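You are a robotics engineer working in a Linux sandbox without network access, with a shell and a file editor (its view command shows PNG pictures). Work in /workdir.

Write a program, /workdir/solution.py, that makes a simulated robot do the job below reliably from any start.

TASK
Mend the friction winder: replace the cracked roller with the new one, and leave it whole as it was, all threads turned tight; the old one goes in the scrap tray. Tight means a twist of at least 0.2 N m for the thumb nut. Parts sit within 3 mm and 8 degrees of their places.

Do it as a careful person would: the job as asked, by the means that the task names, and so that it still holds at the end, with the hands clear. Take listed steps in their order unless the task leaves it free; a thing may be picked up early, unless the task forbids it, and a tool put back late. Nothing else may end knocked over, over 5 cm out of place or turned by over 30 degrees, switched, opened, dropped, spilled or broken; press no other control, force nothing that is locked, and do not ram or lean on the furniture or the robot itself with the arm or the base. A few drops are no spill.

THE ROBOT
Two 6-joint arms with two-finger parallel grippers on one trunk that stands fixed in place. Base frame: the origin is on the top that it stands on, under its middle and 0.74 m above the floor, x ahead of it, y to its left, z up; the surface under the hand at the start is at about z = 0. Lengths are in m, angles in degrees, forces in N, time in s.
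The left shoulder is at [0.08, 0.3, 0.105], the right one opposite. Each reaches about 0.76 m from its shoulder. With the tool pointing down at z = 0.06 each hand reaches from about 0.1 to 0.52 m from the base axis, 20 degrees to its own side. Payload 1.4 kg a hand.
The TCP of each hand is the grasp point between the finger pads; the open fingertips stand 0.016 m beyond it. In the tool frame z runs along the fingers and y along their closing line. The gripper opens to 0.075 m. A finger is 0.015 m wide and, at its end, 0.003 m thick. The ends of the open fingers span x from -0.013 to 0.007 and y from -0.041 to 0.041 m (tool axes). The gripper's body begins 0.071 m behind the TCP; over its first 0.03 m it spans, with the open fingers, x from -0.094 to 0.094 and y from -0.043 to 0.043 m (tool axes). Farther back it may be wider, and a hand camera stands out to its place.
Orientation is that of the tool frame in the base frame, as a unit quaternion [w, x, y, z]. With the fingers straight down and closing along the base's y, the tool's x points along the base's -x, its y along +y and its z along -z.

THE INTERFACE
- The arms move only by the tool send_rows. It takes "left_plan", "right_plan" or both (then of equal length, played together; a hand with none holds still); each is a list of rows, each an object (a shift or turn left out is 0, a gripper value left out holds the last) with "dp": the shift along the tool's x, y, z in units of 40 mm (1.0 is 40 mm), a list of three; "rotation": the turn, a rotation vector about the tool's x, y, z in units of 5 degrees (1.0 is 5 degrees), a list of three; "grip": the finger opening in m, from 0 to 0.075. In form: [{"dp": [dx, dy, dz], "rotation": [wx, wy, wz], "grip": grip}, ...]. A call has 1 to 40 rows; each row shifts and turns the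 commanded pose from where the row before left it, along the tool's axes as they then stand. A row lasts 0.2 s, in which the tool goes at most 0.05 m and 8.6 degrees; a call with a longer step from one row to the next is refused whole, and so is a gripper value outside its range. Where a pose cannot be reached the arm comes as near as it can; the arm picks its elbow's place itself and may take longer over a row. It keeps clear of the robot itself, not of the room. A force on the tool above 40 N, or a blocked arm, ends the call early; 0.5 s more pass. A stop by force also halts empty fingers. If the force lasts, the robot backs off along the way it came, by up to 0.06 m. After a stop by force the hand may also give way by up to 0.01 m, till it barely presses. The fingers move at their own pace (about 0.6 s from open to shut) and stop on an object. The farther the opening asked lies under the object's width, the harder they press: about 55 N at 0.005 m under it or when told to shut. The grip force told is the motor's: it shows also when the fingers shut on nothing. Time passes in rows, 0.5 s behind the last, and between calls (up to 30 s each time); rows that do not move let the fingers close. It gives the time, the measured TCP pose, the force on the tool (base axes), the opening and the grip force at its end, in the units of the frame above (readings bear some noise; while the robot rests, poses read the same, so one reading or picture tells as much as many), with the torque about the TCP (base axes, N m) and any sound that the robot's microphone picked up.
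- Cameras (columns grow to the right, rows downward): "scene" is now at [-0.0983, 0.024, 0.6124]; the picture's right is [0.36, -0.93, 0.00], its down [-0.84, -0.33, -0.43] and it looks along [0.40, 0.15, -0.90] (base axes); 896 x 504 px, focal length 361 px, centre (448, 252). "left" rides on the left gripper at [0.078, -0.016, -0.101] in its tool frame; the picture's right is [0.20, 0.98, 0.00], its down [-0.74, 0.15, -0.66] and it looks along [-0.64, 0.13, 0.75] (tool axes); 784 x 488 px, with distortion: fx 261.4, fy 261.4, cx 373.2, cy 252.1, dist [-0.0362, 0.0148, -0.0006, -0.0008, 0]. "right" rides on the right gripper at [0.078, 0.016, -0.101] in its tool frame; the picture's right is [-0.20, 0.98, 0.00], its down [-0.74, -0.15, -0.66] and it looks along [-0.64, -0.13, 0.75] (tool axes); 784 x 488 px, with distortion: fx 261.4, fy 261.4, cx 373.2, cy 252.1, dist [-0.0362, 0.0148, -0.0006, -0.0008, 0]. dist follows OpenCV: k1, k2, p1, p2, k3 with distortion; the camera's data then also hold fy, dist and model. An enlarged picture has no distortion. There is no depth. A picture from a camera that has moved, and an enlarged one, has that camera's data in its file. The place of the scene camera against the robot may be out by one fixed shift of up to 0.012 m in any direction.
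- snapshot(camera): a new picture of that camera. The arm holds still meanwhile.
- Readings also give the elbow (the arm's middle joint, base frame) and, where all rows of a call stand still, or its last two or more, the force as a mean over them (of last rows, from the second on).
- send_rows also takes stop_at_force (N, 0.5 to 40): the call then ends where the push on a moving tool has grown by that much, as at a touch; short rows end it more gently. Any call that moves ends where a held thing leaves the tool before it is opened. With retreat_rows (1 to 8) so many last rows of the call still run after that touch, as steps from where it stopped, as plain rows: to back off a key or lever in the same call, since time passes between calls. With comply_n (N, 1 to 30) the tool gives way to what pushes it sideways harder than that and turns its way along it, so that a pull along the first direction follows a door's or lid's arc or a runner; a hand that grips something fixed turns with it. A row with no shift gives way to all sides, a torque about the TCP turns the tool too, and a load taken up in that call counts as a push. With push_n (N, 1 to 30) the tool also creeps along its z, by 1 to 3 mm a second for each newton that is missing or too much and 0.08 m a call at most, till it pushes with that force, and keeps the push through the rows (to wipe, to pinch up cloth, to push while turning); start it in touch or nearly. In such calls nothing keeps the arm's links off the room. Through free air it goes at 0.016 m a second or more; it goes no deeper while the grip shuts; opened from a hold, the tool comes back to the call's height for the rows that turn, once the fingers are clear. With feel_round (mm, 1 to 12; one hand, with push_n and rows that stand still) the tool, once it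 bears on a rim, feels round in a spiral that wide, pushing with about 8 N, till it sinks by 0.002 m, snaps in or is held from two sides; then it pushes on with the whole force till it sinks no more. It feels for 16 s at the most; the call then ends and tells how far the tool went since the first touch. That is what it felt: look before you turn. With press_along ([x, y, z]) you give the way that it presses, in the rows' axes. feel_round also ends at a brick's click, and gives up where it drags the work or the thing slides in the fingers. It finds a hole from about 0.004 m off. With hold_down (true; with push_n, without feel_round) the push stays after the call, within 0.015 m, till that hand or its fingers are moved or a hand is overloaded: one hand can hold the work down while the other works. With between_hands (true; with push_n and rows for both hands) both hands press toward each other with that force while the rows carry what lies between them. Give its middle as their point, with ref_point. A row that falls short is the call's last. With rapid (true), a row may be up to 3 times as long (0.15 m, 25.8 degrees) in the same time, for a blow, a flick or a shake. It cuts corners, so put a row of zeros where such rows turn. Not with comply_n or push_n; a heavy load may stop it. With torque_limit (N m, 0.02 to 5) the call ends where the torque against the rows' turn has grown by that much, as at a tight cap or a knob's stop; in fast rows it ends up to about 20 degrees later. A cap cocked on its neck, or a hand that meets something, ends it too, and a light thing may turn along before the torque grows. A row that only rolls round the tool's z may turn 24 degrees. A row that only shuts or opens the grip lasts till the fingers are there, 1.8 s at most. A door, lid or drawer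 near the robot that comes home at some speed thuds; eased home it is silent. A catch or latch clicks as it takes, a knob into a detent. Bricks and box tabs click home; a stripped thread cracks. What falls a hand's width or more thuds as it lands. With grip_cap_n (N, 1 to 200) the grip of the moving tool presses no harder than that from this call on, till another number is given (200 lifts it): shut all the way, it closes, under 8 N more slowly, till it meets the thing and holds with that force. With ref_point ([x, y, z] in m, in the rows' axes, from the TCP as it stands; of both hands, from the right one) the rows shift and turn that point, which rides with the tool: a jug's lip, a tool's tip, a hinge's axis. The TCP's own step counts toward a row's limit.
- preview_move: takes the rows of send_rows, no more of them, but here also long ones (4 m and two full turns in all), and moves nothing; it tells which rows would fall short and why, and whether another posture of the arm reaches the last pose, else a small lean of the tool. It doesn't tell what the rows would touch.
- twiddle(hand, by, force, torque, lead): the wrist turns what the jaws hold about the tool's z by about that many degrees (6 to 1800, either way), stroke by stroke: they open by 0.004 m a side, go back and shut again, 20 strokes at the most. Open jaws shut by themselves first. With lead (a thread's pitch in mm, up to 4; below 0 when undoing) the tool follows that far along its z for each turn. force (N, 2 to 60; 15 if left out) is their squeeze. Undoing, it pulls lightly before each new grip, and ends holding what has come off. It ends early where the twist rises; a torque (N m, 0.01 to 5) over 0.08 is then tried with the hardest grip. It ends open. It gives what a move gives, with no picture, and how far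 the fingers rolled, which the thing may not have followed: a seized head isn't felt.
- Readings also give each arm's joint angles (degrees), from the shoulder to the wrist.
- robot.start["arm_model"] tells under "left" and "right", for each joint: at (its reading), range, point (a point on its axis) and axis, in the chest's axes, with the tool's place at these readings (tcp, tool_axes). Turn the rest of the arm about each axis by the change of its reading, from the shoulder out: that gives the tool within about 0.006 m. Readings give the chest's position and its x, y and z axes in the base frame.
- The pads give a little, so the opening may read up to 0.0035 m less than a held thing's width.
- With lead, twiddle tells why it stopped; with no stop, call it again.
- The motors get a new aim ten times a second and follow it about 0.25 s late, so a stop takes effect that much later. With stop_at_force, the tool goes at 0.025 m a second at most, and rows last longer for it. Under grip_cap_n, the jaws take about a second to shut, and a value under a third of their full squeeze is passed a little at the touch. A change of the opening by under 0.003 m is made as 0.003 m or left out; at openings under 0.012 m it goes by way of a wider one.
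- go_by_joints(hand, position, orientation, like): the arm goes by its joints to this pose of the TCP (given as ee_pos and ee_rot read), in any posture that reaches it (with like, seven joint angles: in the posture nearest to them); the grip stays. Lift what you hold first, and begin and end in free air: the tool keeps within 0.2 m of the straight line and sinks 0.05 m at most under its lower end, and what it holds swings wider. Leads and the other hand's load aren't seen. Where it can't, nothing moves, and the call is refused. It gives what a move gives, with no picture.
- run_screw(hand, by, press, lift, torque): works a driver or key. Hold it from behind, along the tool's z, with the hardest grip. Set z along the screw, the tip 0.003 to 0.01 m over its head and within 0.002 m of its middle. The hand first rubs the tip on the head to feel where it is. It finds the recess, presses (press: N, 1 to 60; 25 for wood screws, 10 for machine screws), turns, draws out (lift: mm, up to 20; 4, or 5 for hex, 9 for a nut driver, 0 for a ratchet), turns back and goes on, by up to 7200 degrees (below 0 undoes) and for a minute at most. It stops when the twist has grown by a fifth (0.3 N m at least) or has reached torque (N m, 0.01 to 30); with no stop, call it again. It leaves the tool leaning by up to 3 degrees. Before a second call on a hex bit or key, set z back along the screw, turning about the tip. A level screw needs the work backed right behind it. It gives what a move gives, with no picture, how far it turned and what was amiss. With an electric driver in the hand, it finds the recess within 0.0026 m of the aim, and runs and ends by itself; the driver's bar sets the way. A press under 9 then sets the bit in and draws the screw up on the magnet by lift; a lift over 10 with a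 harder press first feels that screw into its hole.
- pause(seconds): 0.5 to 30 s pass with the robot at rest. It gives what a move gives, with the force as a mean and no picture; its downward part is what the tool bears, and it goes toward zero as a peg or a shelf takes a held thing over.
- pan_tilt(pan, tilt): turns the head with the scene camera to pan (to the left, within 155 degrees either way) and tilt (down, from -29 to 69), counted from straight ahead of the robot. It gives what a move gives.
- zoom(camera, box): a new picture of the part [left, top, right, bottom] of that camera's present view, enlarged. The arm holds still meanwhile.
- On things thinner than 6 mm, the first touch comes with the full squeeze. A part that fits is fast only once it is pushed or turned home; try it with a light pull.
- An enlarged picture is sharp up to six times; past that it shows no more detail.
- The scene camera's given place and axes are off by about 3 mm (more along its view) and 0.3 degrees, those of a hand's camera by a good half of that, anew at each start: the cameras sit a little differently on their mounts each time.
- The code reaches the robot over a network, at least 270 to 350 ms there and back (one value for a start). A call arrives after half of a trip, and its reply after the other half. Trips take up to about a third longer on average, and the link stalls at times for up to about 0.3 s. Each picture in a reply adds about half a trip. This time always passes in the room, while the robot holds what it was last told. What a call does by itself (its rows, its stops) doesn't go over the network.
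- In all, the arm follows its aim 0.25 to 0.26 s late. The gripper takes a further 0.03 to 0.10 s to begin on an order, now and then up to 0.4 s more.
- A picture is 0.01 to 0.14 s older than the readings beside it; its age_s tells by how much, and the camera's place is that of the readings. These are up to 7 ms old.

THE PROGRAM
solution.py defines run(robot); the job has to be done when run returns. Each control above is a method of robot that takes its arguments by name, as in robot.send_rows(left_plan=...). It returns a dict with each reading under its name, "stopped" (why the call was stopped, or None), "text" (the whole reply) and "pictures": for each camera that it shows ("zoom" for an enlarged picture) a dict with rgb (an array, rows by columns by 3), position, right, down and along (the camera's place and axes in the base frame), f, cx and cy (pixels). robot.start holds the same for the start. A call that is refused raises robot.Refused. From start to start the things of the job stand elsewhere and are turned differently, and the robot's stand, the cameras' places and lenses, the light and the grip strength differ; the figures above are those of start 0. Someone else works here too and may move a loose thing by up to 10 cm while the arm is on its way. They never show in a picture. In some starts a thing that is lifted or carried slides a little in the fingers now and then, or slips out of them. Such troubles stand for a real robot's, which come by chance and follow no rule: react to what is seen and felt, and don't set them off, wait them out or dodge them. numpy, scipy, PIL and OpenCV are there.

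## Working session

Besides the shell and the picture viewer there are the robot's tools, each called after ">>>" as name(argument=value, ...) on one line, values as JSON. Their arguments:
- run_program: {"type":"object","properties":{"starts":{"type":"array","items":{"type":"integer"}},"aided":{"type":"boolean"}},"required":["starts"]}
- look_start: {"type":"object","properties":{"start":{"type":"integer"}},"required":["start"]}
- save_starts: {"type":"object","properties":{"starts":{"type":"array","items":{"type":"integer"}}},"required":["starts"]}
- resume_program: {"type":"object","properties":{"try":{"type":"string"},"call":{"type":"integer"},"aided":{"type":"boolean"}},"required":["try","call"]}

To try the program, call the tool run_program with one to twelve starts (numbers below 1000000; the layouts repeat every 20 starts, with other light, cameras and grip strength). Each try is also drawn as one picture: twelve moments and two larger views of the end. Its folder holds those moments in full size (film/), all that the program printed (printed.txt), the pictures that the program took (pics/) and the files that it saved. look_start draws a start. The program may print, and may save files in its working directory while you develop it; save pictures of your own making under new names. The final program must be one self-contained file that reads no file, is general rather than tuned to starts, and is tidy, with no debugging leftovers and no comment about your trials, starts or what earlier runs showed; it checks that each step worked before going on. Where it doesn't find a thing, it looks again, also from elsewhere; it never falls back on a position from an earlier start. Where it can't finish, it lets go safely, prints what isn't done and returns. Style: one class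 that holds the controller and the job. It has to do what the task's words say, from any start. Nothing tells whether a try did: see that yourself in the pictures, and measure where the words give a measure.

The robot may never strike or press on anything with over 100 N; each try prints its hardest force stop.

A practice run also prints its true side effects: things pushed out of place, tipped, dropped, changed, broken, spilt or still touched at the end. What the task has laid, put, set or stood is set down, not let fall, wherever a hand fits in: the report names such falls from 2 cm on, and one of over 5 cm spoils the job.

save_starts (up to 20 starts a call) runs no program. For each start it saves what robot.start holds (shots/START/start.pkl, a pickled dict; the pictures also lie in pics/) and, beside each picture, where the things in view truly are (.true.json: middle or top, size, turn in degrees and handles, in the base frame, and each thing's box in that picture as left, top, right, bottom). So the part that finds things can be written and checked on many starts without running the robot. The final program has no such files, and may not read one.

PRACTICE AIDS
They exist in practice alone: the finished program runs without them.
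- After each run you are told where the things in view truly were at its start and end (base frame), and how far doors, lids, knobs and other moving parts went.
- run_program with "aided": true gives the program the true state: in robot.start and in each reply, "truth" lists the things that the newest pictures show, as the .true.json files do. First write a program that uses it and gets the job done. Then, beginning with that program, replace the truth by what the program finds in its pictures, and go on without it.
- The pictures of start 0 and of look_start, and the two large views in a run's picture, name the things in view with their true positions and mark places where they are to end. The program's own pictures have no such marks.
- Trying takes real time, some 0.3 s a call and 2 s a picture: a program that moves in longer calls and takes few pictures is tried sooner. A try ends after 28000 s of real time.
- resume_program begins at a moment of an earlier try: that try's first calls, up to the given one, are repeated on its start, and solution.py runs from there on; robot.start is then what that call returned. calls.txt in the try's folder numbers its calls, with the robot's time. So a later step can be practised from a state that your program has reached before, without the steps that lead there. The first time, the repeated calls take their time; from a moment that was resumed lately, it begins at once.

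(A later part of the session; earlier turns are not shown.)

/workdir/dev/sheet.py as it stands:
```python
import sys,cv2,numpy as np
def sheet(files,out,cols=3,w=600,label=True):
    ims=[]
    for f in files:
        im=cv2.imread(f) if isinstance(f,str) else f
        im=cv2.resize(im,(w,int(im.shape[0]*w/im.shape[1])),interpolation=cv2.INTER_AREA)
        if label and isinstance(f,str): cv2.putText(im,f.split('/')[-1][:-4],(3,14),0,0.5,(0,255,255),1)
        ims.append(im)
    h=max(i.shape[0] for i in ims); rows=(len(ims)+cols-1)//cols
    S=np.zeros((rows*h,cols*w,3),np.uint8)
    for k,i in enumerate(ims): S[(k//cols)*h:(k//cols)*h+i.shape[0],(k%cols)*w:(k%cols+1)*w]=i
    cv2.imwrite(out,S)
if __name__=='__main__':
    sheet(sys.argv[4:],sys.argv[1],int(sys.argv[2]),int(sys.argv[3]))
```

>>> run_program(starts=[66,68,69,72,73,77,79,65])

```text
start 66: the program ran to its end; ended at 1423 s after 755 calls; force stops 0; side effects: none; picture: runs/029_start66/film.png
truly, at the start (base frame, m): drive wheel middle [0.27, 0.17, 0.04], turned -90.0 degrees; new roller middle [0.198, 0.372, 0.015], turned -103.0 degrees; bridge bar middle [0.27, 0.14, 0.044], turned -90.0 degrees; thumb nut middle [0.27, 0.242, 0.056], turned -90.0 degrees; thumb nut middle [0.27, 0.038, 0.056], turned -90.0 degrees; winder crank middle [0.27, 0.184, 0.077], turned -90.0 degrees; yarn cone middle [0.27, 0.096, 0.086], turned -90.0 degrees; winder scrap top [0.252, -0.106, 0.004], turned -64.0 degrees; yellow t-shirt middle [0.428, -0.386, 0.032], its own corners (two of the hem, then the upper outer ends) [[0.349, -0.39, 0.001], [0.421, -0.382, 0.001], [0.477, -0.484, 0.001], [0.373, -0.309, 0.001]], the middle of its top edge [0.512, -0.408, 0.005], 20% lying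 open; leaflet middle [0.527, 0.351, 0.133], turned -92.0 degrees; winder base middle [0.27, 0.14, 0.032], turned -90.0 degrees; spares tray middle [0.198, 0.372, 0.006], turned -103.0 degrees; scrap tray middle [0.252, -0.106, 0.014], turned -64.0 degrees; yarn guide middle [0.787, 0.292, 0.224], slid to -0.0 (shut 0.0, open 0.012)
truly, at the end (base frame, m): drive wheel middle [0.268, 0.169, 0.04], turned -89.0 degrees; bridge bar middle [0.269, 0.139, 0.044], turned -89.0 degrees; thumb nut middle [0.267, 0.241, 0.056], turned 72.0 degrees; thumb nut middle [0.27, 0.037, 0.056], turned -32.0 degrees; winder crank middle [0.268, 0.183, 0.077], turned -90.0 degrees; yarn cone middle [0.269, 0.096, 0.086], turned -88.0 degrees; cracked roller middle [0.257, -0.111, 0.015], turned -64.0 degrees; winder scrap top [0.252, -0.106, 0.004], turned -64.0 degrees; spares tray middle [0.199, 0.372, 0.006], turned -103.0 degrees; yellow t-shirt middle [0.428, -0.386, 0.032], its own corners (two of the hem, then the upper outer ends) [[0.349, -0.39, 0.001], [0.421, -0.382, 0.001], [0.477, -0.484, 0.001], [0.373, -0.309, 0.001]], the middle of its top edge [0.512, -0.408, 0.005], 20% lying open; winder base middle [0.269, 0.139, 0.032], turned -89.0 degrees; leaflet middle [0.527, 0.351, 0.133], turned -92.0 degrees
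truly, parts that move: yarn guide slides from 0 (shut) to 12 (open) mm: -0 at the start, -0 to -0 on the way, -0 at the end
Mishap: the cone-end nut isn't where it was.
Mishap: the winder isn't where it was.
The winder is mended.

start 68: the program ran to its end; ended at 1338 s after 729 calls; force stops 0; side effects: none; picture: runs/029_start68/film.png
truly, at the start (base frame, m): drive wheel middle [0.22, 0.17, 0.04], turned -90.0 degrees; new roller middle [0.206, 0.351, 0.015], turned -77.0 degrees; bridge bar middle [0.22, 0.14, 0.044], turned -90.0 degrees; thumb nut middle [0.22, 0.242, 0.056], turned -90.0 degrees; thumb nut middle [0.22, 0.038, 0.056], turned -90.0 degrees; winder crank middle [0.22, 0.184, 0.077], turned -90.0 degrees; yarn cone middle [0.22, 0.096, 0.086], turned -90.0 degrees; winder scrap top [0.198, -0.114, 0.004], turned -109.0 degrees; yellow t-shirt middle [0.378, -0.386, 0.032], its own corners (two of the hem, then the upper outer ends) [[0.299, -0.39, 0.001], [0.371, -0.382, 0.001], [0.427, -0.484, 0.001], [0.323, -0.309, 0.001]], the middle of its top edge [0.462, -0.408, 0.005], 20% lying open; leaflet middle [0.528, 0.441, 0.133], turned -91.0 degrees; spares tray middle [0.206, 0.351, 0.006], turned -77.0 degrees; winder base middle [0.22, 0.14, 0.032], turned -90.0 degrees; scrap tray middle [0.198, -0.114, 0.014], turned -109.0 degrees; yarn guide middle [0.737, 0.292, 0.224], slid to -0.0 (shut 0.0, open 0.012); mini skein middle [0.81, -0.3, 0.037], turned -70.0 degrees
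truly, at the end (base frame, m): drive wheel middle [0.22, 0.17, 0.04], turned -90.0 degrees; bridge bar middle [0.22, 0.139, 0.044], turned -89.0 degrees; thumb nut middle [0.219, 0.242, 0.056], turned 50.0 degrees; thumb nut middle [0.22, 0.038, 0.056], turned 9.0 degrees; winder crank middle [0.22, 0.184, 0.077], turned -90.0 degrees; yarn cone middle [0.22, 0.096, 0.086], turned -60.0 degrees; cracked roller middle [0.201, -0.116, 0.015], turned -70.0 degrees; winder scrap top [0.198, -0.114, 0.004], turned -109.0 degrees; spares tray middle [0.206, 0.351, 0.006], turned -77.0 degrees; yellow t-shirt middle [0.378, -0.386, 0.032], its own corners (two of the hem, then the upper outer ends) [[0.299, -0.39, 0.001], [0.371, -0.382, 0.001], [0.427, -0.484, 0.001], [0.323, -0.309, 0.001]], the middle of its top edge [0.462, -0.408, 0.005], 20% lying open; leaflet middle [0.528, 0.441, 0.133], turned -91.0 degrees; winder base middle [0.22, 0.14, 0.032], turned -90.0 degrees; scrap tray middle [0.198, -0.114, 0.014], turned -109.0 degrees
truly, parts that move: yarn guide slides from 0 (shut) to 12 (open) mm: -0 at the start, -0 to -0 on the way, -0 at the end
The winder is mended.

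start 69: the program ran to its end; ended at 1370 s after 705 calls; force stops 0; side effects: none; picture: runs/029_start69/film.png
truly, at the start (base frame, m): drive wheel middle [0.22, 0.17, 0.04], turned -90.0 degrees; new roller middle [0.208, 0.363, 0.015], turned -78.0 degrees; bridge bar middle [0.22, 0.14, 0.044], turned -90.0 degrees; thumb nut middle [0.22, 0.242, 0.056], turned -90.0 degrees; thumb nut middle [0.22, 0.038, 0.056], turned -90.0 degrees; winder crank middle [0.22, 0.184, 0.077], turned -90.0 degrees; yarn cone middle [0.22, 0.096, 0.086], turned -90.0 degrees; winder scrap top [0.207, -0.133, 0.004], turned -123.0 degrees; yellow t-shirt middle [0.378, -0.386, 0.032], its own corners (two of the hem, then the upper outer ends) [[0.299, -0.39, 0.001], [0.371, -0.382, 0.001], [0.427, -0.484, 0.001], [0.323, -0.309, 0.001]], the middle of its top edge [0.462, -0.408, 0.005], 20% lying open; leaflet middle [0.514, 0.424, 0.133], turned -94.0 degrees; spares tray middle [0.208, 0.363, 0.006], turned -78.0 degrees; winder base middle [0.22, 0.14, 0.032], turned -90.0 degrees; scrap tray middle [0.207, -0.133, 0.014], turned -123.0 degrees; mini skein middle [0.81, -0.3, 0.037], turned -70.0 degrees
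truly, at the end (base frame, m): drive wheel middle [0.22, 0.17, 0.04], turned -90.0 degrees; bridge bar middle [0.22, 0.14, 0.044], turned -90.0 degrees; thumb nut middle [0.219, 0.242, 0.056], turned 72.0 degrees; thumb nut middle [0.22, 0.038, 0.056], turned 82.0 degrees; winder crank middle [0.22, 0.184, 0.077], turned -90.0 degrees; yarn cone middle [0.22, 0.097, 0.086], turned -90.0 degrees; cracked roller middle [0.21, -0.138, 0.015], turned -70.0 degrees; winder scrap top [0.207, -0.133, 0.004], turned -123.0 degrees; spares tray middle [0.208, 0.363, 0.006], turned -78.0 degrees; yellow t-shirt middle [0.378, -0.386, 0.032], its own corners (two of the hem, then the upper outer ends) [[0.299, -0.39, 0.001], [0.371, -0.382, 0.001], [0.427, -0.484, 0.001], [0.323, -0.309, 0.001]], the middle of its top edge [0.462, -0.408, 0.005], 20% lying open; leaflet middle [0.514, 0.424, 0.133], turned -94.0 degrees; winder base middle [0.22, 0.14, 0.032], turned -90.0 degrees
The winder is mended.

start 72: the program ran to its end; ended at 1384 s after 742 calls; force stops 0; side effects: none; picture: runs/029_start72/film.png
truly, at the start (base frame, m): drive wheel middle [0.27, 0.17, 0.04], turned -90.0 degrees; new roller middle [0.222, 0.361, 0.015], turned -107.0 degrees; bridge bar middle [0.27, 0.14, 0.044], turned -90.0 degrees; thumb nut middle [0.27, 0.242, 0.056], turned -90.0 degrees; thumb nut middle [0.27, 0.038, 0.056], turned -90.0 degrees; winder crank middle [0.27, 0.184, 0.077], turned -90.0 degrees; yarn cone middle [0.27, 0.096, 0.086], turned -90.0 degrees; winder scrap top [0.275, -0.125, 0.004], turned -110.0 degrees; yellow t-shirt middle [0.428, -0.386, 0.032], its own corners (two of the hem, then the upper outer ends) [[0.349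, -0.39, 0.001], [0.421, -0.382, 0.001], [0.477, -0.484, 0.001], [0.373, -0.309, 0.001]], the middle of its top edge [0.512, -0.408, 0.005], 20% lying open; leaflet middle [0.534, 0.397, 0.133], turned -94.0 degrees; spares tray middle [0.222, 0.361, 0.006], turned -107.0 degrees; winder base middle [0.27, 0.14, 0.032], turned -90.0 degrees; scrap tray middle [0.275, -0.125, 0.014], turned -110.0 degrees
truly, at the end (base frame, m): drive wheel middle [0.269, 0.17, 0.04], turned -89.0 degrees; bridge bar middle [0.269, 0.14, 0.044], turned -89.0 degrees; thumb nut middle [0.268, 0.242, 0.056], turned 66.0 degrees; thumb nut middle [0.269, 0.038, 0.056], turned 98.0 degrees; winder crank middle [0.269, 0.184, 0.077], turned -90.0 degrees; yarn cone middle [0.269, 0.096, 0.086], turned -89.0 degrees; cracked roller middle [0.281, -0.135, 0.015], turned -62.0 degrees; winder scrap top [0.275, -0.125, 0.004], turned -110.0 degrees; spares tray middle [0.222, 0.361, 0.006], turned -107.0 degrees; yellow t-shirt middle [0.428, -0.386, 0.032], its own corners (two of the hem, then the upper outer ends) [[0.349, -0.39, 0.001], [0.421, -0.382, 0.001], [0.477, -0.484, 0.001], [0.373, -0.309, 0.001]], the middle of its top edge [0.512, -0.408, 0.005], 20% lying open; leaflet middle [0.534, 0.397, 0.133], turned -94.0 degrees
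The winder is mended.

start 73: the program ran to its end; ended at 1447 s after 779 calls; force stops 0; side effects: none; picture: runs/029_start73/film.png
truly, at the start (base frame, m): drive wheel middle [0.27, 0.17, 0.04], turned -90.0 degrees; new roller middle [0.228, 0.384, 0.015], turned -126.0 degrees; bridge bar middle [0.27, 0.14, 0.044], turned -90.0 degrees; thumb nut middle [0.27, 0.242, 0.056], turned -90.0 degrees; thumb nut middle [0.27, 0.038, 0.056], turned -90.0 degrees; winder crank middle [0.27, 0.184, 0.077], turned -90.0 degrees; yarn cone middle [0.27, 0.096, 0.086], turned -90.0 degrees; winder scrap top [0.233, -0.109, 0.004], turned -96.0 degrees; yellow t-shirt middle [0.428, -0.386, 0.032], its own corners (two of the hem, then the upper outer ends) [[0.349, -0.39, 0.001], [0.421, -0.382, 0.001], [0.477, -0.484, 0.001], [0.373, -0.309, 0.001]], the middle of its top edge [0.512, -0.408, 0.005], 20% lying open; leaflet middle [0.528, 0.425, 0.133], turned -98.0 degrees; spares tray middle [0.228, 0.384, 0.006], turned -126.0 degrees; winder base middle [0.27, 0.14, 0.032], turned -90.0 degrees; scrap tray middle [0.233, -0.109, 0.014], turned -96.0 degrees
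truly, at the end (base frame, m): drive wheel middle [0.268, 0.168, 0.04], turned -89.0 degrees; bridge bar middle [0.268, 0.139, 0.044], turned -89.0 degrees; thumb nut middle [0.266, 0.241, 0.056], turned 71.0 degrees; thumb nut middle [0.27, 0.037, 0.056], turned 68.0 degrees; winder crank middle [0.268, 0.182, 0.077], turned -90.0 degrees; yarn cone middle [0.269, 0.095, 0.086], turned -45.0 degrees; cracked roller middle [0.238, -0.116, 0.015], turned -66.0 degrees; winder scrap top [0.233, -0.109, 0.004], turned -96.0 degrees; spares tray middle [0.228, 0.384, 0.006], turned -126.0 degrees; yellow t-shirt middle [0.428, -0.386, 0.032], its own corners (two of the hem, then the upper outer ends) [[0.349, -0.39, 0.001], [0.421, -0.382, 0.001], [0.477, -0.484, 0.001], [0.373, -0.309, 0.001]], the middle of its top edge [0.512, -0.408, 0.005], 20% lying open; leaflet middle [0.528, 0.425, 0.133], turned -98.0 degrees; winder base middle [0.268, 0.139, 0.032], turned -89.0 degrees
The winder is mended.

start 77: the program ran to its end; ended at 1400 s after 757 calls; force stops 0; side effects: none; picture: runs/029_start77/film.png
truly, at the start (base frame, m): drive wheel middle [0.27, 0.17, 0.04], turned -90.0 degrees; new roller middle [0.268, 0.359, 0.015], turned -70.0 degrees; bridge bar middle [0.27, 0.14, 0.044], turned -90.0 degrees; thumb nut middle [0.27, 0.242, 0.056], turned -90.0 degrees; thumb nut middle [0.27, 0.038, 0.056], turned -90.0 degrees; winder crank middle [0.27, 0.184, 0.077], turned -90.0 degrees; yarn cone middle [0.27, 0.096, 0.086], turned -90.0 degrees; winder scrap top [0.238, -0.109, 0.004], turned -81.0 degrees; yellow t-shirt middle [0.428, -0.386, 0.032], its own corners (two of the hem, then the upper outer ends) [[0.349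, -0.39, 0.001], [0.421, -0.382, 0.001], [0.477, -0.484, 0.001], [0.373, -0.309, 0.001]], the middle of its top edge [0.512, -0.408, 0.005], 20% lying open; leaflet middle [0.517, 0.359, 0.133], turned -92.0 degrees; spares tray middle [0.268, 0.359, 0.006], turned -70.0 degrees; winder base middle [0.27, 0.14, 0.032], turned -90.0 degrees; scrap tray middle [0.238, -0.109, 0.014], turned -81.0 degrees; yarn guide middle [0.787, 0.292, 0.224], slid to -0.0 (shut 0.0, open 0.012)
truly, at the end (base frame, m): drive wheel middle [0.269, 0.17, 0.04], turned -89.0 degrees; bridge bar middle [0.269, 0.14, 0.044], turned -89.0 degrees; thumb nut middle [0.268, 0.242, 0.056], turned 69.0 degrees; thumb nut middle [0.27, 0.038, 0.056], turned 7.0 degrees; winder crank middle [0.269, 0.184, 0.077], turned -90.0 degrees; yarn cone middle [0.269, 0.097, 0.086], turned -89.0 degrees; cracked roller middle [0.244, -0.114, 0.015], turned -66.0 degrees; winder scrap top [0.238, -0.109, 0.004], turned -81.0 degrees; spares tray middle [0.268, 0.358, 0.006], turned -70.0 degrees; yellow t-shirt middle [0.428, -0.386, 0.032], its own corners (two of the hem, then the upper outer ends) [[0.349, -0.39, 0.001], [0.421, -0.382, 0.001], [0.477, -0.484, 0.001], [0.373, -0.309, 0.001]], the middle of its top edge [0.512, -0.408, 0.005], 20% lying open; leaflet middle [0.517, 0.359, 0.133], turned -92.0 degrees
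truly, parts that move: yarn guide slides from 0 (shut) to 12 (open) mm: -0 at the start, -0 to -0 on the way, -0 at the end
The winder is mended.

start 79: the program ran to its end; ended at 1360 s after 735 calls; force stops 0; side effects: none; picture: runs/029_start79/film.png
truly, at the start (base frame, m): drive wheel middle [0.27, 0.17, 0.04], turned -90.0 degrees; new roller middle [0.205, 0.35, 0.015], turned -99.0 degrees; bridge bar middle [0.27, 0.14, 0.044], turned -90.0 degrees; thumb nut middle [0.27, 0.242, 0.056], turned -90.0 degrees; thumb nut middle [0.27, 0.038, 0.056], turned -90.0 degrees; winder crank middle [0.27, 0.184, 0.077], turned -90.0 degrees; yarn cone middle [0.27, 0.096, 0.086], turned -90.0 degrees; winder scrap top [0.265, -0.1, 0.004], turned -127.0 degrees; yellow t-shirt middle [0.428, -0.386, 0.032], its own corners (two of the hem, then the upper outer ends) [[0.349, -0.39, 0.001], [0.421, -0.382, 0.001], [0.477, -0.484, 0.001], [0.373, -0.309, 0.001]], the middle of its top edge [0.512, -0.408, 0.005], 20% lying open; leaflet middle [0.559, 0.429, 0.133], turned -79.0 degrees; winder base middle [0.27, 0.14, 0.032], turned -90.0 degrees; spares tray middle [0.205, 0.35, 0.006], turned -99.0 degrees; scrap tray middle [0.265, -0.1, 0.014], turned -127.0 degrees
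truly, at the end (base frame, m): drive wheel middle [0.268, 0.169, 0.04], turned -89.0 degrees; bridge bar middle [0.268, 0.139, 0.044], turned -90.0 degrees; thumb nut middle [0.268, 0.241, 0.056], turned 68.0 degrees; thumb nut middle [0.268, 0.037, 0.056], turned 67.0 degrees; winder crank middle [0.268, 0.183, 0.077], turned -89.0 degrees; yarn cone middle [0.268, 0.095, 0.086], turned -88.0 degrees; cracked roller middle [0.269, -0.102, 0.015], turned -62.0 degrees; winder scrap top [0.265, -0.1, 0.004], turned -127.0 degrees; spares tray middle [0.205, 0.35, 0.006], turned -99.0 degrees; yellow t-shirt middle [0.428, -0.386, 0.032], its own corners (two of the hem, then the upper outer ends) [[0.349, -0.39, 0.001], [0.421, -0.382, 0.001], [0.477, -0.484, 0.001], [0.373, -0.309, 0.001]], the middle of its top edge [0.512, -0.408, 0.005], 20% lying open; winder base middle [0.268, 0.139, 0.032], turned -90.0 degrees
The winder is mended.

start 65: the program ran to its end; ended at 1325 s after 722 calls; force stops 0; side effects: none; picture: runs/029_start65/film.png
truly, at the start (base frame, m): drive wheel middle [0.27, 0.17, 0.04], turned -90.0 degrees; new roller middle [0.221, 0.35, 0.015], turned -97.0 degrees; bridge bar middle [0.27, 0.14, 0.044], turned -90.0 degrees; thumb nut middle [0.27, 0.242, 0.056], turned -90.0 degrees; thumb nut middle [0.27, 0.038, 0.056], turned -90.0 degrees; winder crank middle [0.27, 0.184, 0.077], turned -90.0 degrees; yarn cone middle [0.27, 0.096, 0.086], turned -90.0 degrees; winder scrap top [0.19, -0.07, 0.004], turned 141.0 degrees; yellow t-shirt middle [0.428, -0.386, 0.032], its own corners (two of the hem, then the upper outer ends) [[0.349, -0.39, 0.001], [0.421, -0.382, 0.001], [0.477, -0.484, 0.001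], [0.373, -0.309, 0.001]], the middle of its top edge [0.512, -0.408, 0.005], 20% lying open; leaflet middle [0.531, 0.419, 0.133], turned -89.0 degrees; spares tray middle [0.221, 0.35, 0.006], turned -97.0 degrees; winder base middle [0.27, 0.14, 0.032], turned -90.0 degrees; scrap tray middle [0.19, -0.07, 0.014], turned 141.0 degrees
truly, at the end (base frame, m): drive wheel middle [0.268, 0.17, 0.04], turned -89.0 degrees; bridge bar middle [0.268, 0.14, 0.044], turned -89.0 degrees; thumb nut middle [0.266, 0.242, 0.056], turned 85.0 degrees; thumb nut middle [0.269, 0.038, 0.056], turned 72.0 degrees; winder crank middle [0.267, 0.184, 0.077], turned -90.0 degrees; yarn cone middle [0.268, 0.096, 0.086], turned -90.0 degrees; cracked roller middle [0.194, -0.072, 0.015], turned -70.0 degrees; winder scrap top [0.19, -0.07, 0.004], turned 141.0 degrees; spares tray middle [0.221, 0.35, 0.006], turned -97.0 degrees; yellow t-shirt middle [0.428, -0.386, 0.032], its own corners (two of the hem, then the upper outer ends) [[0.349, -0.39, 0.001], [0.421, -0.382, 0.001], [0.477, -0.484, 0.001], [0.373, -0.309, 0.001]], the middle of its top edge [0.512, -0.408, 0.005], 20% lying open; leaflet middle [0.531, 0.419, 0.133], turned -89.0 degrees; winder base middle [0.268, 0.14, 0.032], turned -89.0 degrees
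Mishap: the bar isn't where it was.
The winder is mended.
```

```bash
cd /workdir; python3 dev/sum.py 029 | cut -c1-1200; grep -n -B3 -A22 "MISHAP" runs/029_start66/log.txt | cut -c1-220 | grep -v "^[0-9]*-      \. " ; grep -n -B3 -A22 "MISHAP" runs/029_start65/log.txt | cut -c1-220| grep -v "^[0-9]*-      \. "
```

```text
029_start65 cone pull 11; [park cone] heard: pop; crank pull 10; [park crank] heard: pop; [fit new roller] 0(l0) 0.95/0.95', '14(l30) 0.20/0.95', '13(l30) 0.21/0.94', '15(l30) 0.24/0.60; locate bar False s v77 0.70 n488 [ 8.6  1.7 -1.7 -0.2 -2.1  0.7]; [fit bar] MISHAP the bar isn't where it was; [fit bar] 1(l0) 0.99/0.99', '7(l10) 0.85/0.99', '9(l10) 0.72/0.99', '3(l28) 0.27/0.99; [fit crank] heard: snap; [fit cone] heard: snap
029_start66 cone pull 9; [park cone] heard: pop; crank pull 12; [park crank] heard: pop; [scrap cracked roller] 16(l30) 0.32/0.89', '15(l30) 0.26/0.89', '18(l30) 0.32/0.89', '14(l30) 0.37/0.89; [fit new roller] 14(l30) 0.26/0.87', '0(l0) 0.86/0.86', '13(l30) 0.21/0.86', '15(l30) 0.20/0.62; locate cone-end nut False s v87 0.00 n104 [0. 0. 0. 0. 0. 0.]; [fit cone-end nut] MISHAP the cone-end nut isn't where it was; [fit cone-end nut] 0(l0) 0.70/0.70', '12(l52) 0.33/0.70', '5(l52) 0.39/0.69', '11(l52) 0.38/0.69; locate cone-end nut True s v95 0.65 n105 [ 1.9 -4.1  1.9  0.1 -0.2  0. ]; [fit cone-end nut] MISHAP the winder isn't where it was; [fit cone-end nut] feel; [fit crank] heard: snap; [fit cone] feel; [fit cone] heard: snap
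029_start68 cone pull 15; [park cone] heard: pop; crank pull 14; [park crank] heard: pop; [fit new roller] 14(l30) 0.21/0.96', '0(l0) 0.95/0.95', '13(l30) 0.19/0.95', '16(l30) 0.31/0.63; [fit bar] feel; [fit cone-end nut] grasp v85 0.51 [ 0.5 -0.1 -0.   0.1  0.2  0. ] err [0. 0. 0.]; [fit crank] heard: snap; [fit cone] heard: snap
029_start69 cone pull 14; [park cone] heard: pop; crank pull 12; [park crank] heard: pop; [park bar] grasp v54 0.99 [-0.  -0.   6.1 -0.  -0.8  0.1] err [0. 0. 0.]; [scrap cracked roller] 16(l30) 0.36/0.92', '13(l30) 0.32/0.91', '18(l30) 0.26/0.91', '0(l0) 0.91/0.91; [fit new roller] 0(l0) 0.95/0.94', '13(l30) 0.24/0.94', '14(l30) 0.19/0.94', '15(l30) 0.23/0.56; [fit cone-end nut] grasp v90 0.51 [ 0.6  0.1 -0.3 -0.3  0.1 -0. ] err [0. 0. 0.]; [fit crank] heard: snap; [fit cone] heard: snap
029_start72 cone pull 15; [park cone] heard: pop; crank pull 11; [park crank] heard: pop; [park crank] grasp v14 0.76 [-2.4 -0.2  5.8  0.2  0.   0.1] err [0. 0. 0.]; [scrap cracked roller] 14(l30) 0.33/0.91', '15(l30) 0.31/0.91', '16(l30) 0.45/0.91', '17(l30) 0.31/0.91; [fit new roller] 14(l30) 0.24/0.91', '13(l30) 0.28/0.91', '0(l0) 0.91/0.91', '16(l30) 0.50/0.53; [fit cone-end nut] feel; [fit crank-end nut] feel; [fit crank] heard: snap; [fit cone] heard: snap
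029_start73 cone pull 6; [park cone] heard: pop; crank pull 15; [park crank] heard: pop; [scrap cracked roller] 18(l30) 0.20/0.87', '16(l30) 0.33/0.86', '14(l30) 0.33/0.86', '13(l30) 0.27/0.86; [fit new roller] 14(l30) 0.26/0.94', '13(l30) 0.24/0.94', '0(l0) 0.94/0.94', '15(l30) 0.19/0.94; [fit new roller] feel; [fit cone-end nut] feel; [fit crank-end nut] feel; [fit crank] heard: snap; [fit cone] heard: snap
029_start77 cone pull 11; [park cone] heard: pop; crank pull 10; [park crank] heard: pop; [scrap cracked roller] 16(l30) 0.31/0.88', '14(l30) 0.30/0.88', '18(l30) 0.26/0.88', '15(l30) 0.25/0.86; [fit new roller] 13(l30) 0.24/0.93', '0(l0) 0.93/0.93', '15(l30) 0.14/0.93', '14(l30) 0.24/0.93; [fit new roller] feel; [fit cone-end nut] grasp v89 0.52 [ 0.4 -0.  -0.1 -0.1  0.3 -0. ] err [0. 0. 0.]; [fit crank-end nut] feel; [fit crank] heard: snap; [fit cone] feel; [fit cone] heard: snap
029_start79 cone pull 11; [park cone] heard: pop; crank pull 14; [park crank] heard: pop; [scrap cracked roller] 18(l30) 0.19/0.86', '13(l30) 0.29/0.85', '16(l30) 0.33/0.85', '0(l0) 0.85/0.85; [fit new roller] 14(l30) 0.16/0.93', '0(l0) 0.93/0.93', '13(l30) 0.19/0.93', '15(l30) 0.19/0.61; [fit crank] heard: snap; [fit cone] feel; [fit cone] heard: snap
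501-   take_bearings False a v86 0.98 n159 [-0.8  0.2  0.4  0.   0.1 -0.1] 
502-   locate cone-end nut False s v87 0.00 n104 [0. 0. 0. 0. 0. 0.] 
503:MISHAP the cone-end nut isn't where it was
504-recover
507- take_bearings True a v88 0.84 n1404 [-1.2  0.3 -0.7 -0.1  0.6 -0.3] 
508-fit cone-end nut
509- fetch cone-end nut
510-  seek cone-end nut
512-   take_bearings True a v89 0.94 n275 [-1.2 -1.1  0.5  0.3  0.6  0.3] 
513-   spot cone-end nut
515-    take_bearings True a v91 0.87 n277 [-0.7  0.6 -0.4  0.2  0.2 -0. ] 
516-    identify cone-end nut
517-    -> v93 merit 1.12 score 0.70 ['0(l0) 0.70/0.70', '12(l52) 0.33/0.70', '5(l52) 0.39/0.69', '11(l52) 0.38/0.69']  19s
518-  reach_for cone-end nut
520-   take_bearings True a v94 0.84 n303 [-4.3  3.7  2.   0.4 -0.1  0. ] 
521-   locate cone-end nut True s v95 0.65 n105 [ 1.9 -4.1  1.9  0.1 -0.2  0. ] 
--
528-  line_up cone-end nut
530-   take_bearings False a v97 0.58 n877 [ 1.1 -3.7 -0.8  2.  -1.1 -0.3] s v97 0.78 n810 [ 1.6 -7.6 -2.   0.6 -0.1 -0.3] 
531:MISHAP the winder isn't where it was
532-recover
535- take_bearings True a v98 0.48 n1415 [ 3.5 -2.9 -0.3 -0.1 -2.8  0. ] s v98 0.84 n1401 [-3.4 -2.5 -1.8  0.1 -0.3 -0.2] 
536-fit cone-end nut
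537- fetch cone-end nut
538-  check_grasp  a v99 0.70 n97 [ 0.2 -0.1 -0.2  0.1  0.3 -0. ] s v99 0.70 n97 [ 0.3 -0.1 -0.4  0.2  0.4 -0. ] 
539- screw_on cone-end nut
540-  line_up cone-end nut
542-   take_bearings True a v100 0.80 n964 [ 0.7 -3.3 -0.1  0.  -0.2  0.1] 
543-   check_grasp  a v101 0.68 n97 [-0.   0.   0.   0.1  0.1 -0. ] s v101 0.68 n97 [ 0.1  0.  -0.1  0.1  0.2 -0. ] 
548-  lower
552-  feel
451-   take_bearings True a v76 0.84 n598 [ 0.   0.2 -0.2 -0.1 -0.   0.1] 
452-   locate bar False s v77 0.70 n488 [ 8.6  1.7 -1.7 -0.2 -2.1  0.7] 
453:MISHAP the bar isn't where it was
454-recover
457- take_bearings True a v78 0.90 n1281 [ 0.1 -0.1 -0.5 -0.   0.1 -0.2] 
458-fit bar
459- fetch bar
460-  seek bar
462-   take_bearings True a v79 0.91 n274 [-0.5 -1.4  0.8  0.2  0.1  0.3] 
463-   spot bar
465-    take_bearings False a v81 0.99 n56 [-0.1  0.1  0.  -0.   0.  -0. ] 
466-    identify bar
467-    -> v83 merit 1.40 score 0.99 ['1(l0) 0.99/0.99', '7(l10) 0.85/0.99', '9(l10) 0.72/0.99', '3(l28) 0.27/0.99']  8s
468-  reach_for bar
470-   take_bearings True a v84 0.81 n259 [ 1.7  0.7 -0.9 -0.1  0.  -0.2] 
471-   locate bar True s v85 0.96 n485 [ 0.3  0.2 -1.  -0.4 -0.4 -0. ] 
```

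```bash
cd /workdir; sed -n 497,575p runs/029_start66/log.txt | cut -c1-190; python3 dev/sheet.py /tmp/s.png 3 520 runs/029_start66/v0{89,91,94,97,98}.png runs/029_start66/v100.png
```

```text
fit cone-end nut
 fetch cone-end nut
  reach_for cone-end nut
      . 434 t802 n14 [  60.1 -169.5   50.8] y-45.4 l0.1 lag [-3.  -0.8 -5.8 -0.4  0.5 -0. ] Fz 1 Tz -0.02 w39.5 
   take_bearings False a v86 0.98 n159 [-0.8  0.2  0.4  0.   0.1 -0.1] 
   locate cone-end nut False s v87 0.00 n104 [0. 0. 0. 0. 0. 0.] 
MISHAP the cone-end nut isn't where it was
recover
      . 437 t805 n5 [  58.1 -174.5   91. ] y-45.6 l4.8 lag [ 2.   5.   4.8 -0.1 -0.3  0.2] Fz 2 Tz 0.02 w39.5 
      . 438 t810 n20 [  0.9  59.8 172.3] y-15.2 l5.2 lag [-0.7  0.1 -2.3  0.1  0.1  0.5] Fz 0 Tz 0.01 w50.4 
 take_bearings True a v88 0.84 n1404 [-1.2  0.3 -0.7 -0.1  0.6 -0.3] 
fit cone-end nut
 fetch cone-end nut
  seek cone-end nut
      . 440 t815 n14 [  19.3 -121.5  190.3] y-50.2 l15.0 lag [ 0.5 -2.8 -0.3  0.1 -0.2 -0.8] Fz -2 Tz 0.01 w74.9 
   take_bearings True a v89 0.94 n275 [-1.2 -1.1  0.5  0.3  0.6  0.3] 
   spot cone-end nut
      . 443 t818 n6 [  33.1 -144.7  113.6] y-51.6 l5.7 lag [-1.5  2.1 -3.4  0.3  0.6  0.2] Fz -3 Tz 0.06 w74.9 
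    take_bearings True a v91 0.87 n277 [-0.7  0.6 -0.4  0.2  0.2 -0. ] 
    identify cone-end nut
    -> v93 merit 1.12 score 0.70 ['0(l0) 0.70/0.70', '12(l52) 0.33/0.70', '5(l52) 0.39/0.69', '11(l52) 0.38/0.69']  19s
  reach_for cone-end nut
      . 447 t844 n20 [  93.4 -231.    42.1] y65.7 l0.2 lag [ 4.3 -0.9  3.8 -0.2 -0.4  0.4] Fz -0 Tz -0.05 w39.9 
   take_bearings True a v94 0.84 n303 [-4.3  3.7  2.   0.4 -0.1  0. ] 
   locate cone-end nut True s v95 0.65 n105 [ 1.9 -4.1  1.9  0.1 -0.2  0. ] 
      . 450 t847 n3 [  99.7 -235.2   28.5] y66.0 l0.3 lag [-0.3 -0.6  2.3 -0.3 -0.3  0.2] Fz -2 Tz 0.04 w39.9 
      . 451 t848 n2 [ 100.3 -235.7   22.7] y66.2 l0.6 lag [-0.9 -0.1  0.2  0.1 -0.1 -0.1] Fz 0 Tz 0.00 w39.9 
      . 452 t850 n2 [ 101.1 -235.9   23.3] y66.2 l0.9 lag [-0.8  0.1 -0.6 -0.3  0.4  0. ] Fz 0 Tz -0.01 w24.8 
      . 453 t851 n2 [ 101.5 -237.9   40.7] y66.2 l1.2 lag [-0.7  2.1 -2.4 -0.1  0.4  0. ] Fz 1 Tz -0.11 w24.8 
  check_grasp  a v96 0.72 n96 [-0.3 -0.  -0.9  0.1  0.2 -0. ] s v96 0.73 n96 [-0.1 -0.1 -1.2  0.4  0.3 -0. ] 
 screw_on cone-end nut
  line_up cone-end nut
      . 455 t856 n14 [  -1.2 -101.1   81.9] y45.3 l0.7 lag [ 1.5 -0.6  3.2 -0.5 -0.3 -0.5] Fz 1 Tz -0.01 w24.8 
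   take_bearings False a v97 0.58 n877 [ 1.1 -3.7 -0.8  2.  -1.1 -0.3] s v97 0.78 n810 [ 1.6 -7.6 -2.   0.6 -0.1 -0.3] 
MISHAP the winder isn't where it was
recover
      . 457 t860 n4 [  -2.5 -104.2  124.2] y45.2 l1.0 lag [ 1.3  3.1  2.5 -0.3 -0.2  0.1] Fz -2 Tz 0.00 w24.8 
      . 458 t863 n14 [  0.8  59.8 170.3] y-14.8 l5.1 lag [-0.6  0.2 -0.3  0.2 -0.   0.1] Fz -3 Tz 0.05 w24.8 
 take_bearings True a v98 0.48 n1415 [ 3.5 -2.9 -0.3 -0.1 -2.8  0. ] s v98 0.84 n1401 [-3.4 -2.5 -1.8  0.1 -0.3 -0.2] 
fit cone-end nut
 fetch cone-end nut
  check_grasp  a v99 0.70 n97 [ 0.2 -0.1 -0.2  0.1  0.3 -0. ] s v99 0.70 n97 [ 0.3 -0.1 -0.4  0.2  0.4 -0. ] 
 screw_on cone-end nut
  line_up cone-end nut
      . 461 t870 n15 [   0.1 -101.1   87.6] y44.8 l0.9 lag [ 0.1 -0.2 -2.6  0.2  0.3  0. ] Fz -1 Tz 0.03 w24.8 
   take_bearings True a v100 0.80 n964 [ 0.7 -3.3 -0.1  0.  -0.2  0.1] 
   check_grasp  a v101 0.68 n97 [-0.   0.   0.   0.1  0.1 -0. ] s v101 0.68 n97 [ 0.1  0.  -0.1  0.1  0.2 -0. ] 
      . 464 t873 n3 [  -0.1 -101.4   77.8] y44.7 l0.7 lag [ 0.5 -0.1  1.2  0.1 -0.2  0. ] Fz 0 Tz 0.03 w24.8 
      . 465 t874 n1 [  -0.3 -101.2   77.5] y44.7 l0.8 lag [ 0.7 -0.3  1.5 -0.1 -0.2  0. ] Fz -1 Tz 0.02 w24.8 
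      . 466 t875 n1 [  -0.5 -101.    77.5] y44.8 l1.2 lag [ 0.8 -0.5  1.5 -0.4  0.   0. ] Fz -1 Tz 0.03 w24.8 
      . 467 t876 n1 [   0.8 -101.2   78.9] y44.8 l1.1 lag [-0.5 -0.3  0.1 -0.2  0.1  0. ] Fz -1 Tz 0.00 w24.8 
  lower
      . 468 t878 n3 [   1.7 -102.3   78.4] y44.7 l1.1 lag [-1.5  0.8 -3.4 -0.   0.3  0.1] Fz 0 Tz 0.03 w24.8 
      . 469 t879 n2 [   0.5 -102.2   75.6] y44.7 l1.1 lag [-0.4  0.7 -4.7 -0.   0.3  0.1] Fz 2 Tz 0.00 w24.8 
      . 470 t880 n2 [   1.6 -101.5   75.6] y44.8 l1.1 lag [-1.5  0.1 -8.6  0.3  0.4  0. ] Fz 3 Tz 0.07 w24.8 
  feel
      . 471 t882 n7 [  -0.3 -101.5   72.7] y46.1 l1.0 lag [-0.4  0.8 -4.   0.1  0.2  0.2] Fz 3 Tz 0.01 w24.8 
      . 472 t888 n23 [  -0.4 -100.6   72. ] y-132.8 l0.8 lag [ 0.5 -1.6 -4.9 -0.5 -0.  -1.1] Fz 4 Tz 0.13 w24.8 
  comes_off
      . 473 t890 n4 [ -0.5 -99.5  72.7] y-132.6 l1.3 lag [ 0.4 -1.1  8.2 -0.4 -0.4 -0.2] Fz -6 Tz -0.04 w24.8 
      . 474 t890 n1 [ -0.5 -98.7  72.9] y-132.5 l1.3 lag [ 0.5 -1.9 11.  -0.6 -0.4 -0.3] Fz -10 Tz 0.06 w24.8 
      . 475 t892 n3 [  -0.1 -100.2   72.2] y-132.5 l1.3 lag [-0.2 -0.4 -0.2 -0.3 -0.4 -0.3] Fz 0 Tz -0.03 w24.8 
      . 476 t893 n1 [  -0.1 -100.    72.2] y-132.5 l1.3 lag [-0.  -0.2 -0.   0.  -0.   0. ] Fz -1 Tz -0.05 w24.8 
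      . 477 t894 n2 [   0.  -100.    72.2] y-132.5 l1.3 lag [-0.1 -0.2 -0.   0.  -0.   0. ] Fz 0 Tz -0.01 w39.9 
      . 478 t898 n14 [  -0.3 -102.9   72.6] y44.5 l0.2 lag [0.3 1.2 0.5 0.2 0.  0.3] Fz 0 Tz -0.04 w39.9 
  take_bearings True a v102 0.76 n683 [-1.  -0.3 -0.2 -0.  -0.1 -0.3] 
      . 480 t900 n1 [  -0.4 -102.    72.8] y44.9 l0.1 lag [ 0.4  0.2  0.2 -0.  -0.1 -0.1] Fz 1 Tz 0.01 w39.9 
      . 481 t901 n2 [  -0.5 -101.5   72.9] y44.7 l0.3 lag [ 0.2 -0.5 -0.1 -0.1 -0.2  0.1] Fz -0 Tz 0.02 w24.5 
      . 482 t907 n23 [   0.4 -100.2   72.1] y-134.0 l0.7 lag [ 0.2 -1.9  0.2 -0.8 -0.3 -1.3] Fz 0 Tz 0.11 w24.5 
      . 483 t908 n1 [  0.6 -99.4  71.8] y-133.9 l0.7 lag [-0.2 -0.8  0.3  0.   0.  -0.1] Fz 0 Tz -0.07 w24.5 
      . 484 t909 n2 [  0.7 -99.7  72. ] y-133.9 l0.7 lag [-0.3 -0.5  0.1  0.   0.  -0.1] Fz -1 Tz 0.02 w39.5 
      . 485 t913 n14 [   1.2 -102.3   73.8] y44.9 l0.1 lag [-1.2  0.5 -1.3 -0.1  0.1 -0.1] Fz 2 Tz -0.04 w39.5 
  take_bearings True a v103 0.77 n697 [ 0.1 -0.3  0.3 -0.1 -0.  -0. ] 
      . 487 t915 n1 [  -0.1 -101.6   72.9] y44.7 l0.1 lag [ 0.1 -0.2 -0.4 -0.1  0.1  0.1] Fz 0 Tz 0.01 w39.5 
      . 488 t916 n2 [  -0.3 -101.4   72.8] y44.8 l0.1 lag [ 0.2 -0.2  0.1  0.1 -0.1 -0.2] Fz 1 Tz -0.01 w24.5 
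      . 489 t922 n23 [  -0.7 -100.5   72.3] y-134.0 l0.5 lag [ 1.1 -1.8  0.1 -0.1 -0.4 -1.1] Fz 2 Tz 0.06 w24.5 
      . 490 t923 n1 [  -0.9 -100.1   72. ] y-133.8 l0.6 lag [ 0.3 -0.4  0.3  0.  -0.1 -0.3] Fz 0 Tz -0.02 w24.5 
      . 491 t924 n2 [ -0.5 -99.9  72.2] y-133.8 l0.4 lag [-0.1 -0.6  0.1  0.1  0.1 -0.2] Fz 2 Tz -0.02 w39.5 
      . 492 t928 n14 [   0.1 -102.6   72.2] y44.8 l0.2 lag [-0.1  0.8 -0.2  0.1 -0.2 -0.1] Fz 0 Tz -0.02 w39.5 
```

View /tmp/s.png

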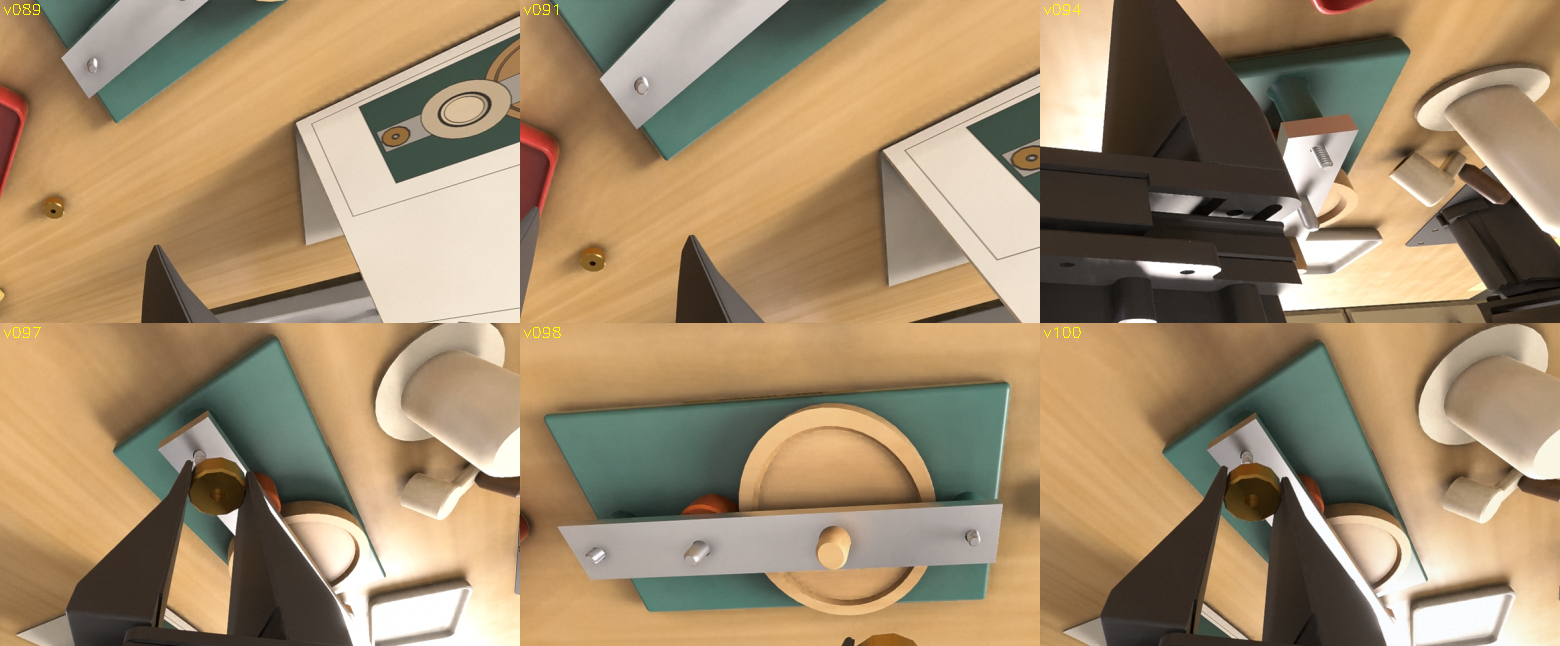

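```bash
cd /workdir; cat > dev/o6.py <<'E'
import re,glob,collections,numpy as np
R=collections.defaultdict(list)
for f in glob.glob('runs/029*/log.txt')+glob.glob('runs/024*/log.txt')+glob.glob('runs/027*/log.txt'):
    step=ctx=''
    for l in open(f):
        s=l.strip()
        if re.match(r'(park|fit|scrap) |recover|get_oriented',l): step=s; ctx=''
        elif re.match(r'(reach_for|draw_off|unscrew|screw_on|line_up|spot|seek|set_down|comes_off|lower|press_home|tighten)',s): ctx=s.split()[0]
        m=re.match(r'take_bearings (\w+)',s)
        if m:
            x=re.findall(r'[as] v\d+ (\S+) n(\d+) \[([^\]]*)\]',s)[-1]; c=np.array(x[2].split(),float)
            R[('Z' if '027' in f else step,ctx)].append((m[1]=='True',float(x[0]),int(x[1]),np.linalg.norm(c[:3]),np.linalg.norm(c[3:])))
for k,v in R.items():
    v=np.array(v); print(k,len(v),'ok %.2f'%v[:,0].mean(),'score',np.percentile(v[:,1],[0,50]).round(2),'n',np.percentile(v[:,2],[0,10,50]).round(),'d',np.percentile(v[:,3],[50,90,100]).round(1))
v=np.array([x for k,a in R.items() for x in a if 'get_or' not in k[0] and k[0]])
for lo,hi in [(0,150),(150,250),(250,330),(330,400),(400,500),(500,700),(700,3000)]:
    w=v[(v[:,2]>=lo)&(v[:,2]<hi)]; print(lo,hi,len(w),np.percentile(w[:,3],[50,90,99,100]).round(1),np.percentile(w[:,4],[50,90,100]).round(1))
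E
python3 dev/o6.py
```

```text
('get_oriented', '') 60 ok 1.00 score [0.78 0.86] n [1231. 1280. 1589.] d [ 2.7 10.4 18.2]
('park cone', 'reach_for') 20 ok 1.00 score [0.82 0.86] n [ 794. 1270. 1422.] d [0.8 1.1 1.4]
('park cone', 'draw_off') 20 ok 1.00 score [0.82 0.87] n [ 533. 1089. 1172.] d [0.7 1.3 1.4]
('park crank', 'reach_for') 20 ok 1.00 score [0.85 0.9 ] n [1469. 1502. 1529.] d [1.7 2.3 2.6]
('park crank', 'draw_off') 20 ok 1.00 score [0.87 0.9 ] n [884. 913. 958.] d [1.8 3.1 3.9]
('park crank-end nut', 'reach_for') 200 ok 1.00 score [0.79 0.86] n [649. 666. 688.] d [0.4 1.1 2.2]
('park crank-end nut', 'comes_off') 60 ok 1.00 score [0.81 0.87] n [673. 679. 698.] d [0.4 1.  1.5]
('park crank-end nut', 'draw_off') 20 ok 1.00 score [0.85 0.94] n [501. 519. 539.] d [1.4 2.1 2.7]
('park cone-end nut', 'reach_for') 205 ok 0.98 score [0.1  0.88] n [133. 560. 592.] d [0.3 1.6 3.3]
('park cone-end nut', 'comes_off') 60 ok 1.00 score [0.84 0.88] n [555. 563. 591.] d [0.3 0.5 0.9]
('park cone-end nut', 'draw_off') 20 ok 1.00 score [0.62 0.85] n [794. 949. 966.] d [1.2 1.9 2. ]
('park bar', 'reach_for') 19 ok 1.00 score [0.86 0.93] n [1032. 1038. 1060.] d [1.6 2.6 2.7]
('park bar', 'draw_off') 19 ok 1.00 score [0.87 0.94] n [478. 483. 497.] d [0.5 1.  1.5]
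('scrap cracked roller', 'reach_for') 19 ok 1.00 score [0.81 0.85] n [730. 735. 746.] d [1.2 1.8 2.5]
('scrap cracked roller', 'draw_off') 19 ok 1.00 score [0.79 0.87] n [528. 538. 555.] d [0.7 1.1 1.2]
('scrap cracked roller', 'spot') 6 ok 0.67 score [0.71 0.77] n [248. 249. 306.] d [0.9 2.  2. ]
('fit new roller', 'seek') 19 ok 0.79 score [0.77 0.87] n [ 74. 112. 612.] d [1.4 2.4 3. ]
('fit new roller', 'spot') 12 ok 1.00 score [0.75 0.82] n [262. 311. 415.] d [1.3 2.4 2.4]
('fit new roller', 'reach_for') 19 ok 0.42 score [0.54 0.68] n [ 69. 108. 192.] d [ 2.8 10.5 12.7]
('fit new roller', 'line_up') 19 ok 1.00 score [0.75 0.86] n [524. 535. 546.] d [1.3 2.1 2.9]
('fit new roller', 'lower') 19 ok 1.00 score [0.82 0.88] n [580. 583. 595.] d [0.8 1.5 1.5]
('fit bar', 'reach_for') 20 ok 0.80 score [0.65 0.79] n [ 56. 173. 670.] d [ 1.5  3.6 10.3]
('fit bar', 'line_up') 23 ok 1.00 score [0.89 0.95] n [476. 483. 494.] d [0.7 1.9 2.6]
('fit bar', 'lower') 19 ok 1.00 score [0.87 0.92] n [577. 593. 603.] d [0.6 1.1 1.4]
('fit cone-end nut', 'reach_for') 20 ok 0.65 score [0.7  0.84] n [116. 156. 262.] d [2.1 3.5 6. ]
('fit cone-end nut', 'line_up') 20 ok 0.95 score [0.68 0.8 ] n [ 810.  959. 1078.] d [1.8 3.4 8. ]
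('fit cone-end nut', 'comes_off') 228 ok 1.00 score [0.68 0.84] n [666. 679. 698.] d [0.3 0.6 2.7]
('fit cone-end nut', 'tighten') 19 ok 1.00 score [0.79 0.86] n [1193. 1212. 1330.] d [1.4 1.8 2.2]
('fit crank-end nut', 'reach_for') 19 ok 0.95 score [0.67 0.82] n [107. 301. 586.] d [2.6 3.  4.6]
('fit crank-end nut', 'line_up') 19 ok 1.00 score [0.86 0.94] n [509. 526. 550.] d [1.4 2.2 2.4]
('fit crank-end nut', 'comes_off') 228 ok 1.00 score [0.81 0.95] n [477. 511. 524.] d [0.3 0.7 1.3]
('fit crank-end nut', 'tighten') 19 ok 1.00 score [0.85 0.91] n [561. 631. 672.] d [0.8 1.2 1.5]
('fit crank', 'reach_for') 19 ok 1.00 score [0.68 0.81] n [555. 628. 943.] d [1.6 2.3 4.5]
('fit crank', 'line_up') 19 ok 1.00 score [0.83 0.88] n [952. 970. 981.] d [2.2 3.4 4.1]
('fit crank', 'press_home') 19 ok 1.00 score [0.84 0.9 ] n [1160. 1258. 1299.] d [0.6 1.  1.1]
('fit cone', 'reach_for') 19 ok 0.89 score [0.73 0.8 ] n [  82.  241. 1232.] d [2.2 2.7 2.8]
('fit cone', 'line_up') 19 ok 1.00 score [0.72 0.82] n [ 628. 1076. 1169.] d [1.6 2.3 2.6]
('fit cone', 'press_home') 30 ok 1.00 score [0.74 0.82] n [ 647. 1133. 1244.] d [0.6 1.2 1.7]
('recover', '') 14 ok 0.93 score [0.12 0.9 ] n [ 865. 1170. 1390.] d [ 1.2  6.9 18.8]
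('fit cone-end nut', 'seek') 1 ok 1.00 score [0.94 0.94] n [275. 275. 275.] d [1.7 1.7 1.7]
('fit cone-end nut', 'spot') 1 ok 1.00 score [0.87 0.87] n [277. 277. 277.] d [1. 1. 1.]
('fit bar', 'seek') 1 ok 1.00 score [0.91 0.91] n [274. 274. 274.] d [1.7 1.7 1.7]
('fit bar', 'spot') 1 ok 0.00 score [0.99 0.99] n [56. 56. 56.] d [0.1 0.1 0.1]
('park cone-end nut', 'seek') 5 ok 1.00 score [0.95 0.95] n [699. 703. 716.] d [0.3 0.5 0.5]
('park cone-end nut', 'spot') 5 ok 0.80 score [0.75 0.92] n [  35.  476. 1391.] d [1.1 1.1 1.2]
('fit bar', 'draw_off') 4 ok 1.00 score [0.97 0.97] n [480. 482. 487.] d [1.1 1.5 1.6]
('Z', '') 102 ok 1.00 score [0.61 0.88] n [1120. 1153. 1466.] d [ 1.3  2.7 14.9]
('Z', 'reach_for') 162 ok 0.91 score [0.   0.84] n [  0. 267. 678.] d [0.8 2.5 4.9]
('Z', 'draw_off') 27 ok 1.00 score [0.83 0.88] n [483. 495. 587.] d [1.1 1.6 3.6]
('Z', 'seek') 54 ok 0.94 score [0.   0.84] n [   0.  585. 1184.] d [1.2 1.9 6.4]
('Z', 'spot') 96 ok 0.93 score [0.   0.85] n [  0. 300. 796.] d [0.9 2.2 3.4]
('Z', 'comes_off') 24 ok 1.00 score [0.83 0.86] n [572. 598. 692.] d [0.3 1.  1.9]
('Z', 'line_up') 7 ok 1.00 score [0.84 0.86] n [529. 533. 544.] d [1.2 1.3 1.4]
('Z', 'lower') 4 ok 1.00 score [0.85 0.86] n [577. 581. 592.] d [0.8 1.3 1.3]
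0 150 32 [ 1.4  8.8 12.2 12.7] [0.3 1.2 2.4]
150 250 27 [ 1.9  3.7  9.1 10.3] [0.3 1.  1.6]
250 330 32 [2.  3.  5.2 6. ] [0.4 0.7 1. ]
330 400 32 [1.6 2.5 2.6 2.6] [0.4 0.7 1. ]
400 500 75 [0.7 2.2 3.1 3.1] [0.3 0.6 1.3]
500 700 986 [0.4 1.3 2.9 4.9] [0.1 0.3 5.5]
700 3000 898 [ 0.9  2.2  4.6 18.8] [0.2 0.5 5.5]
```

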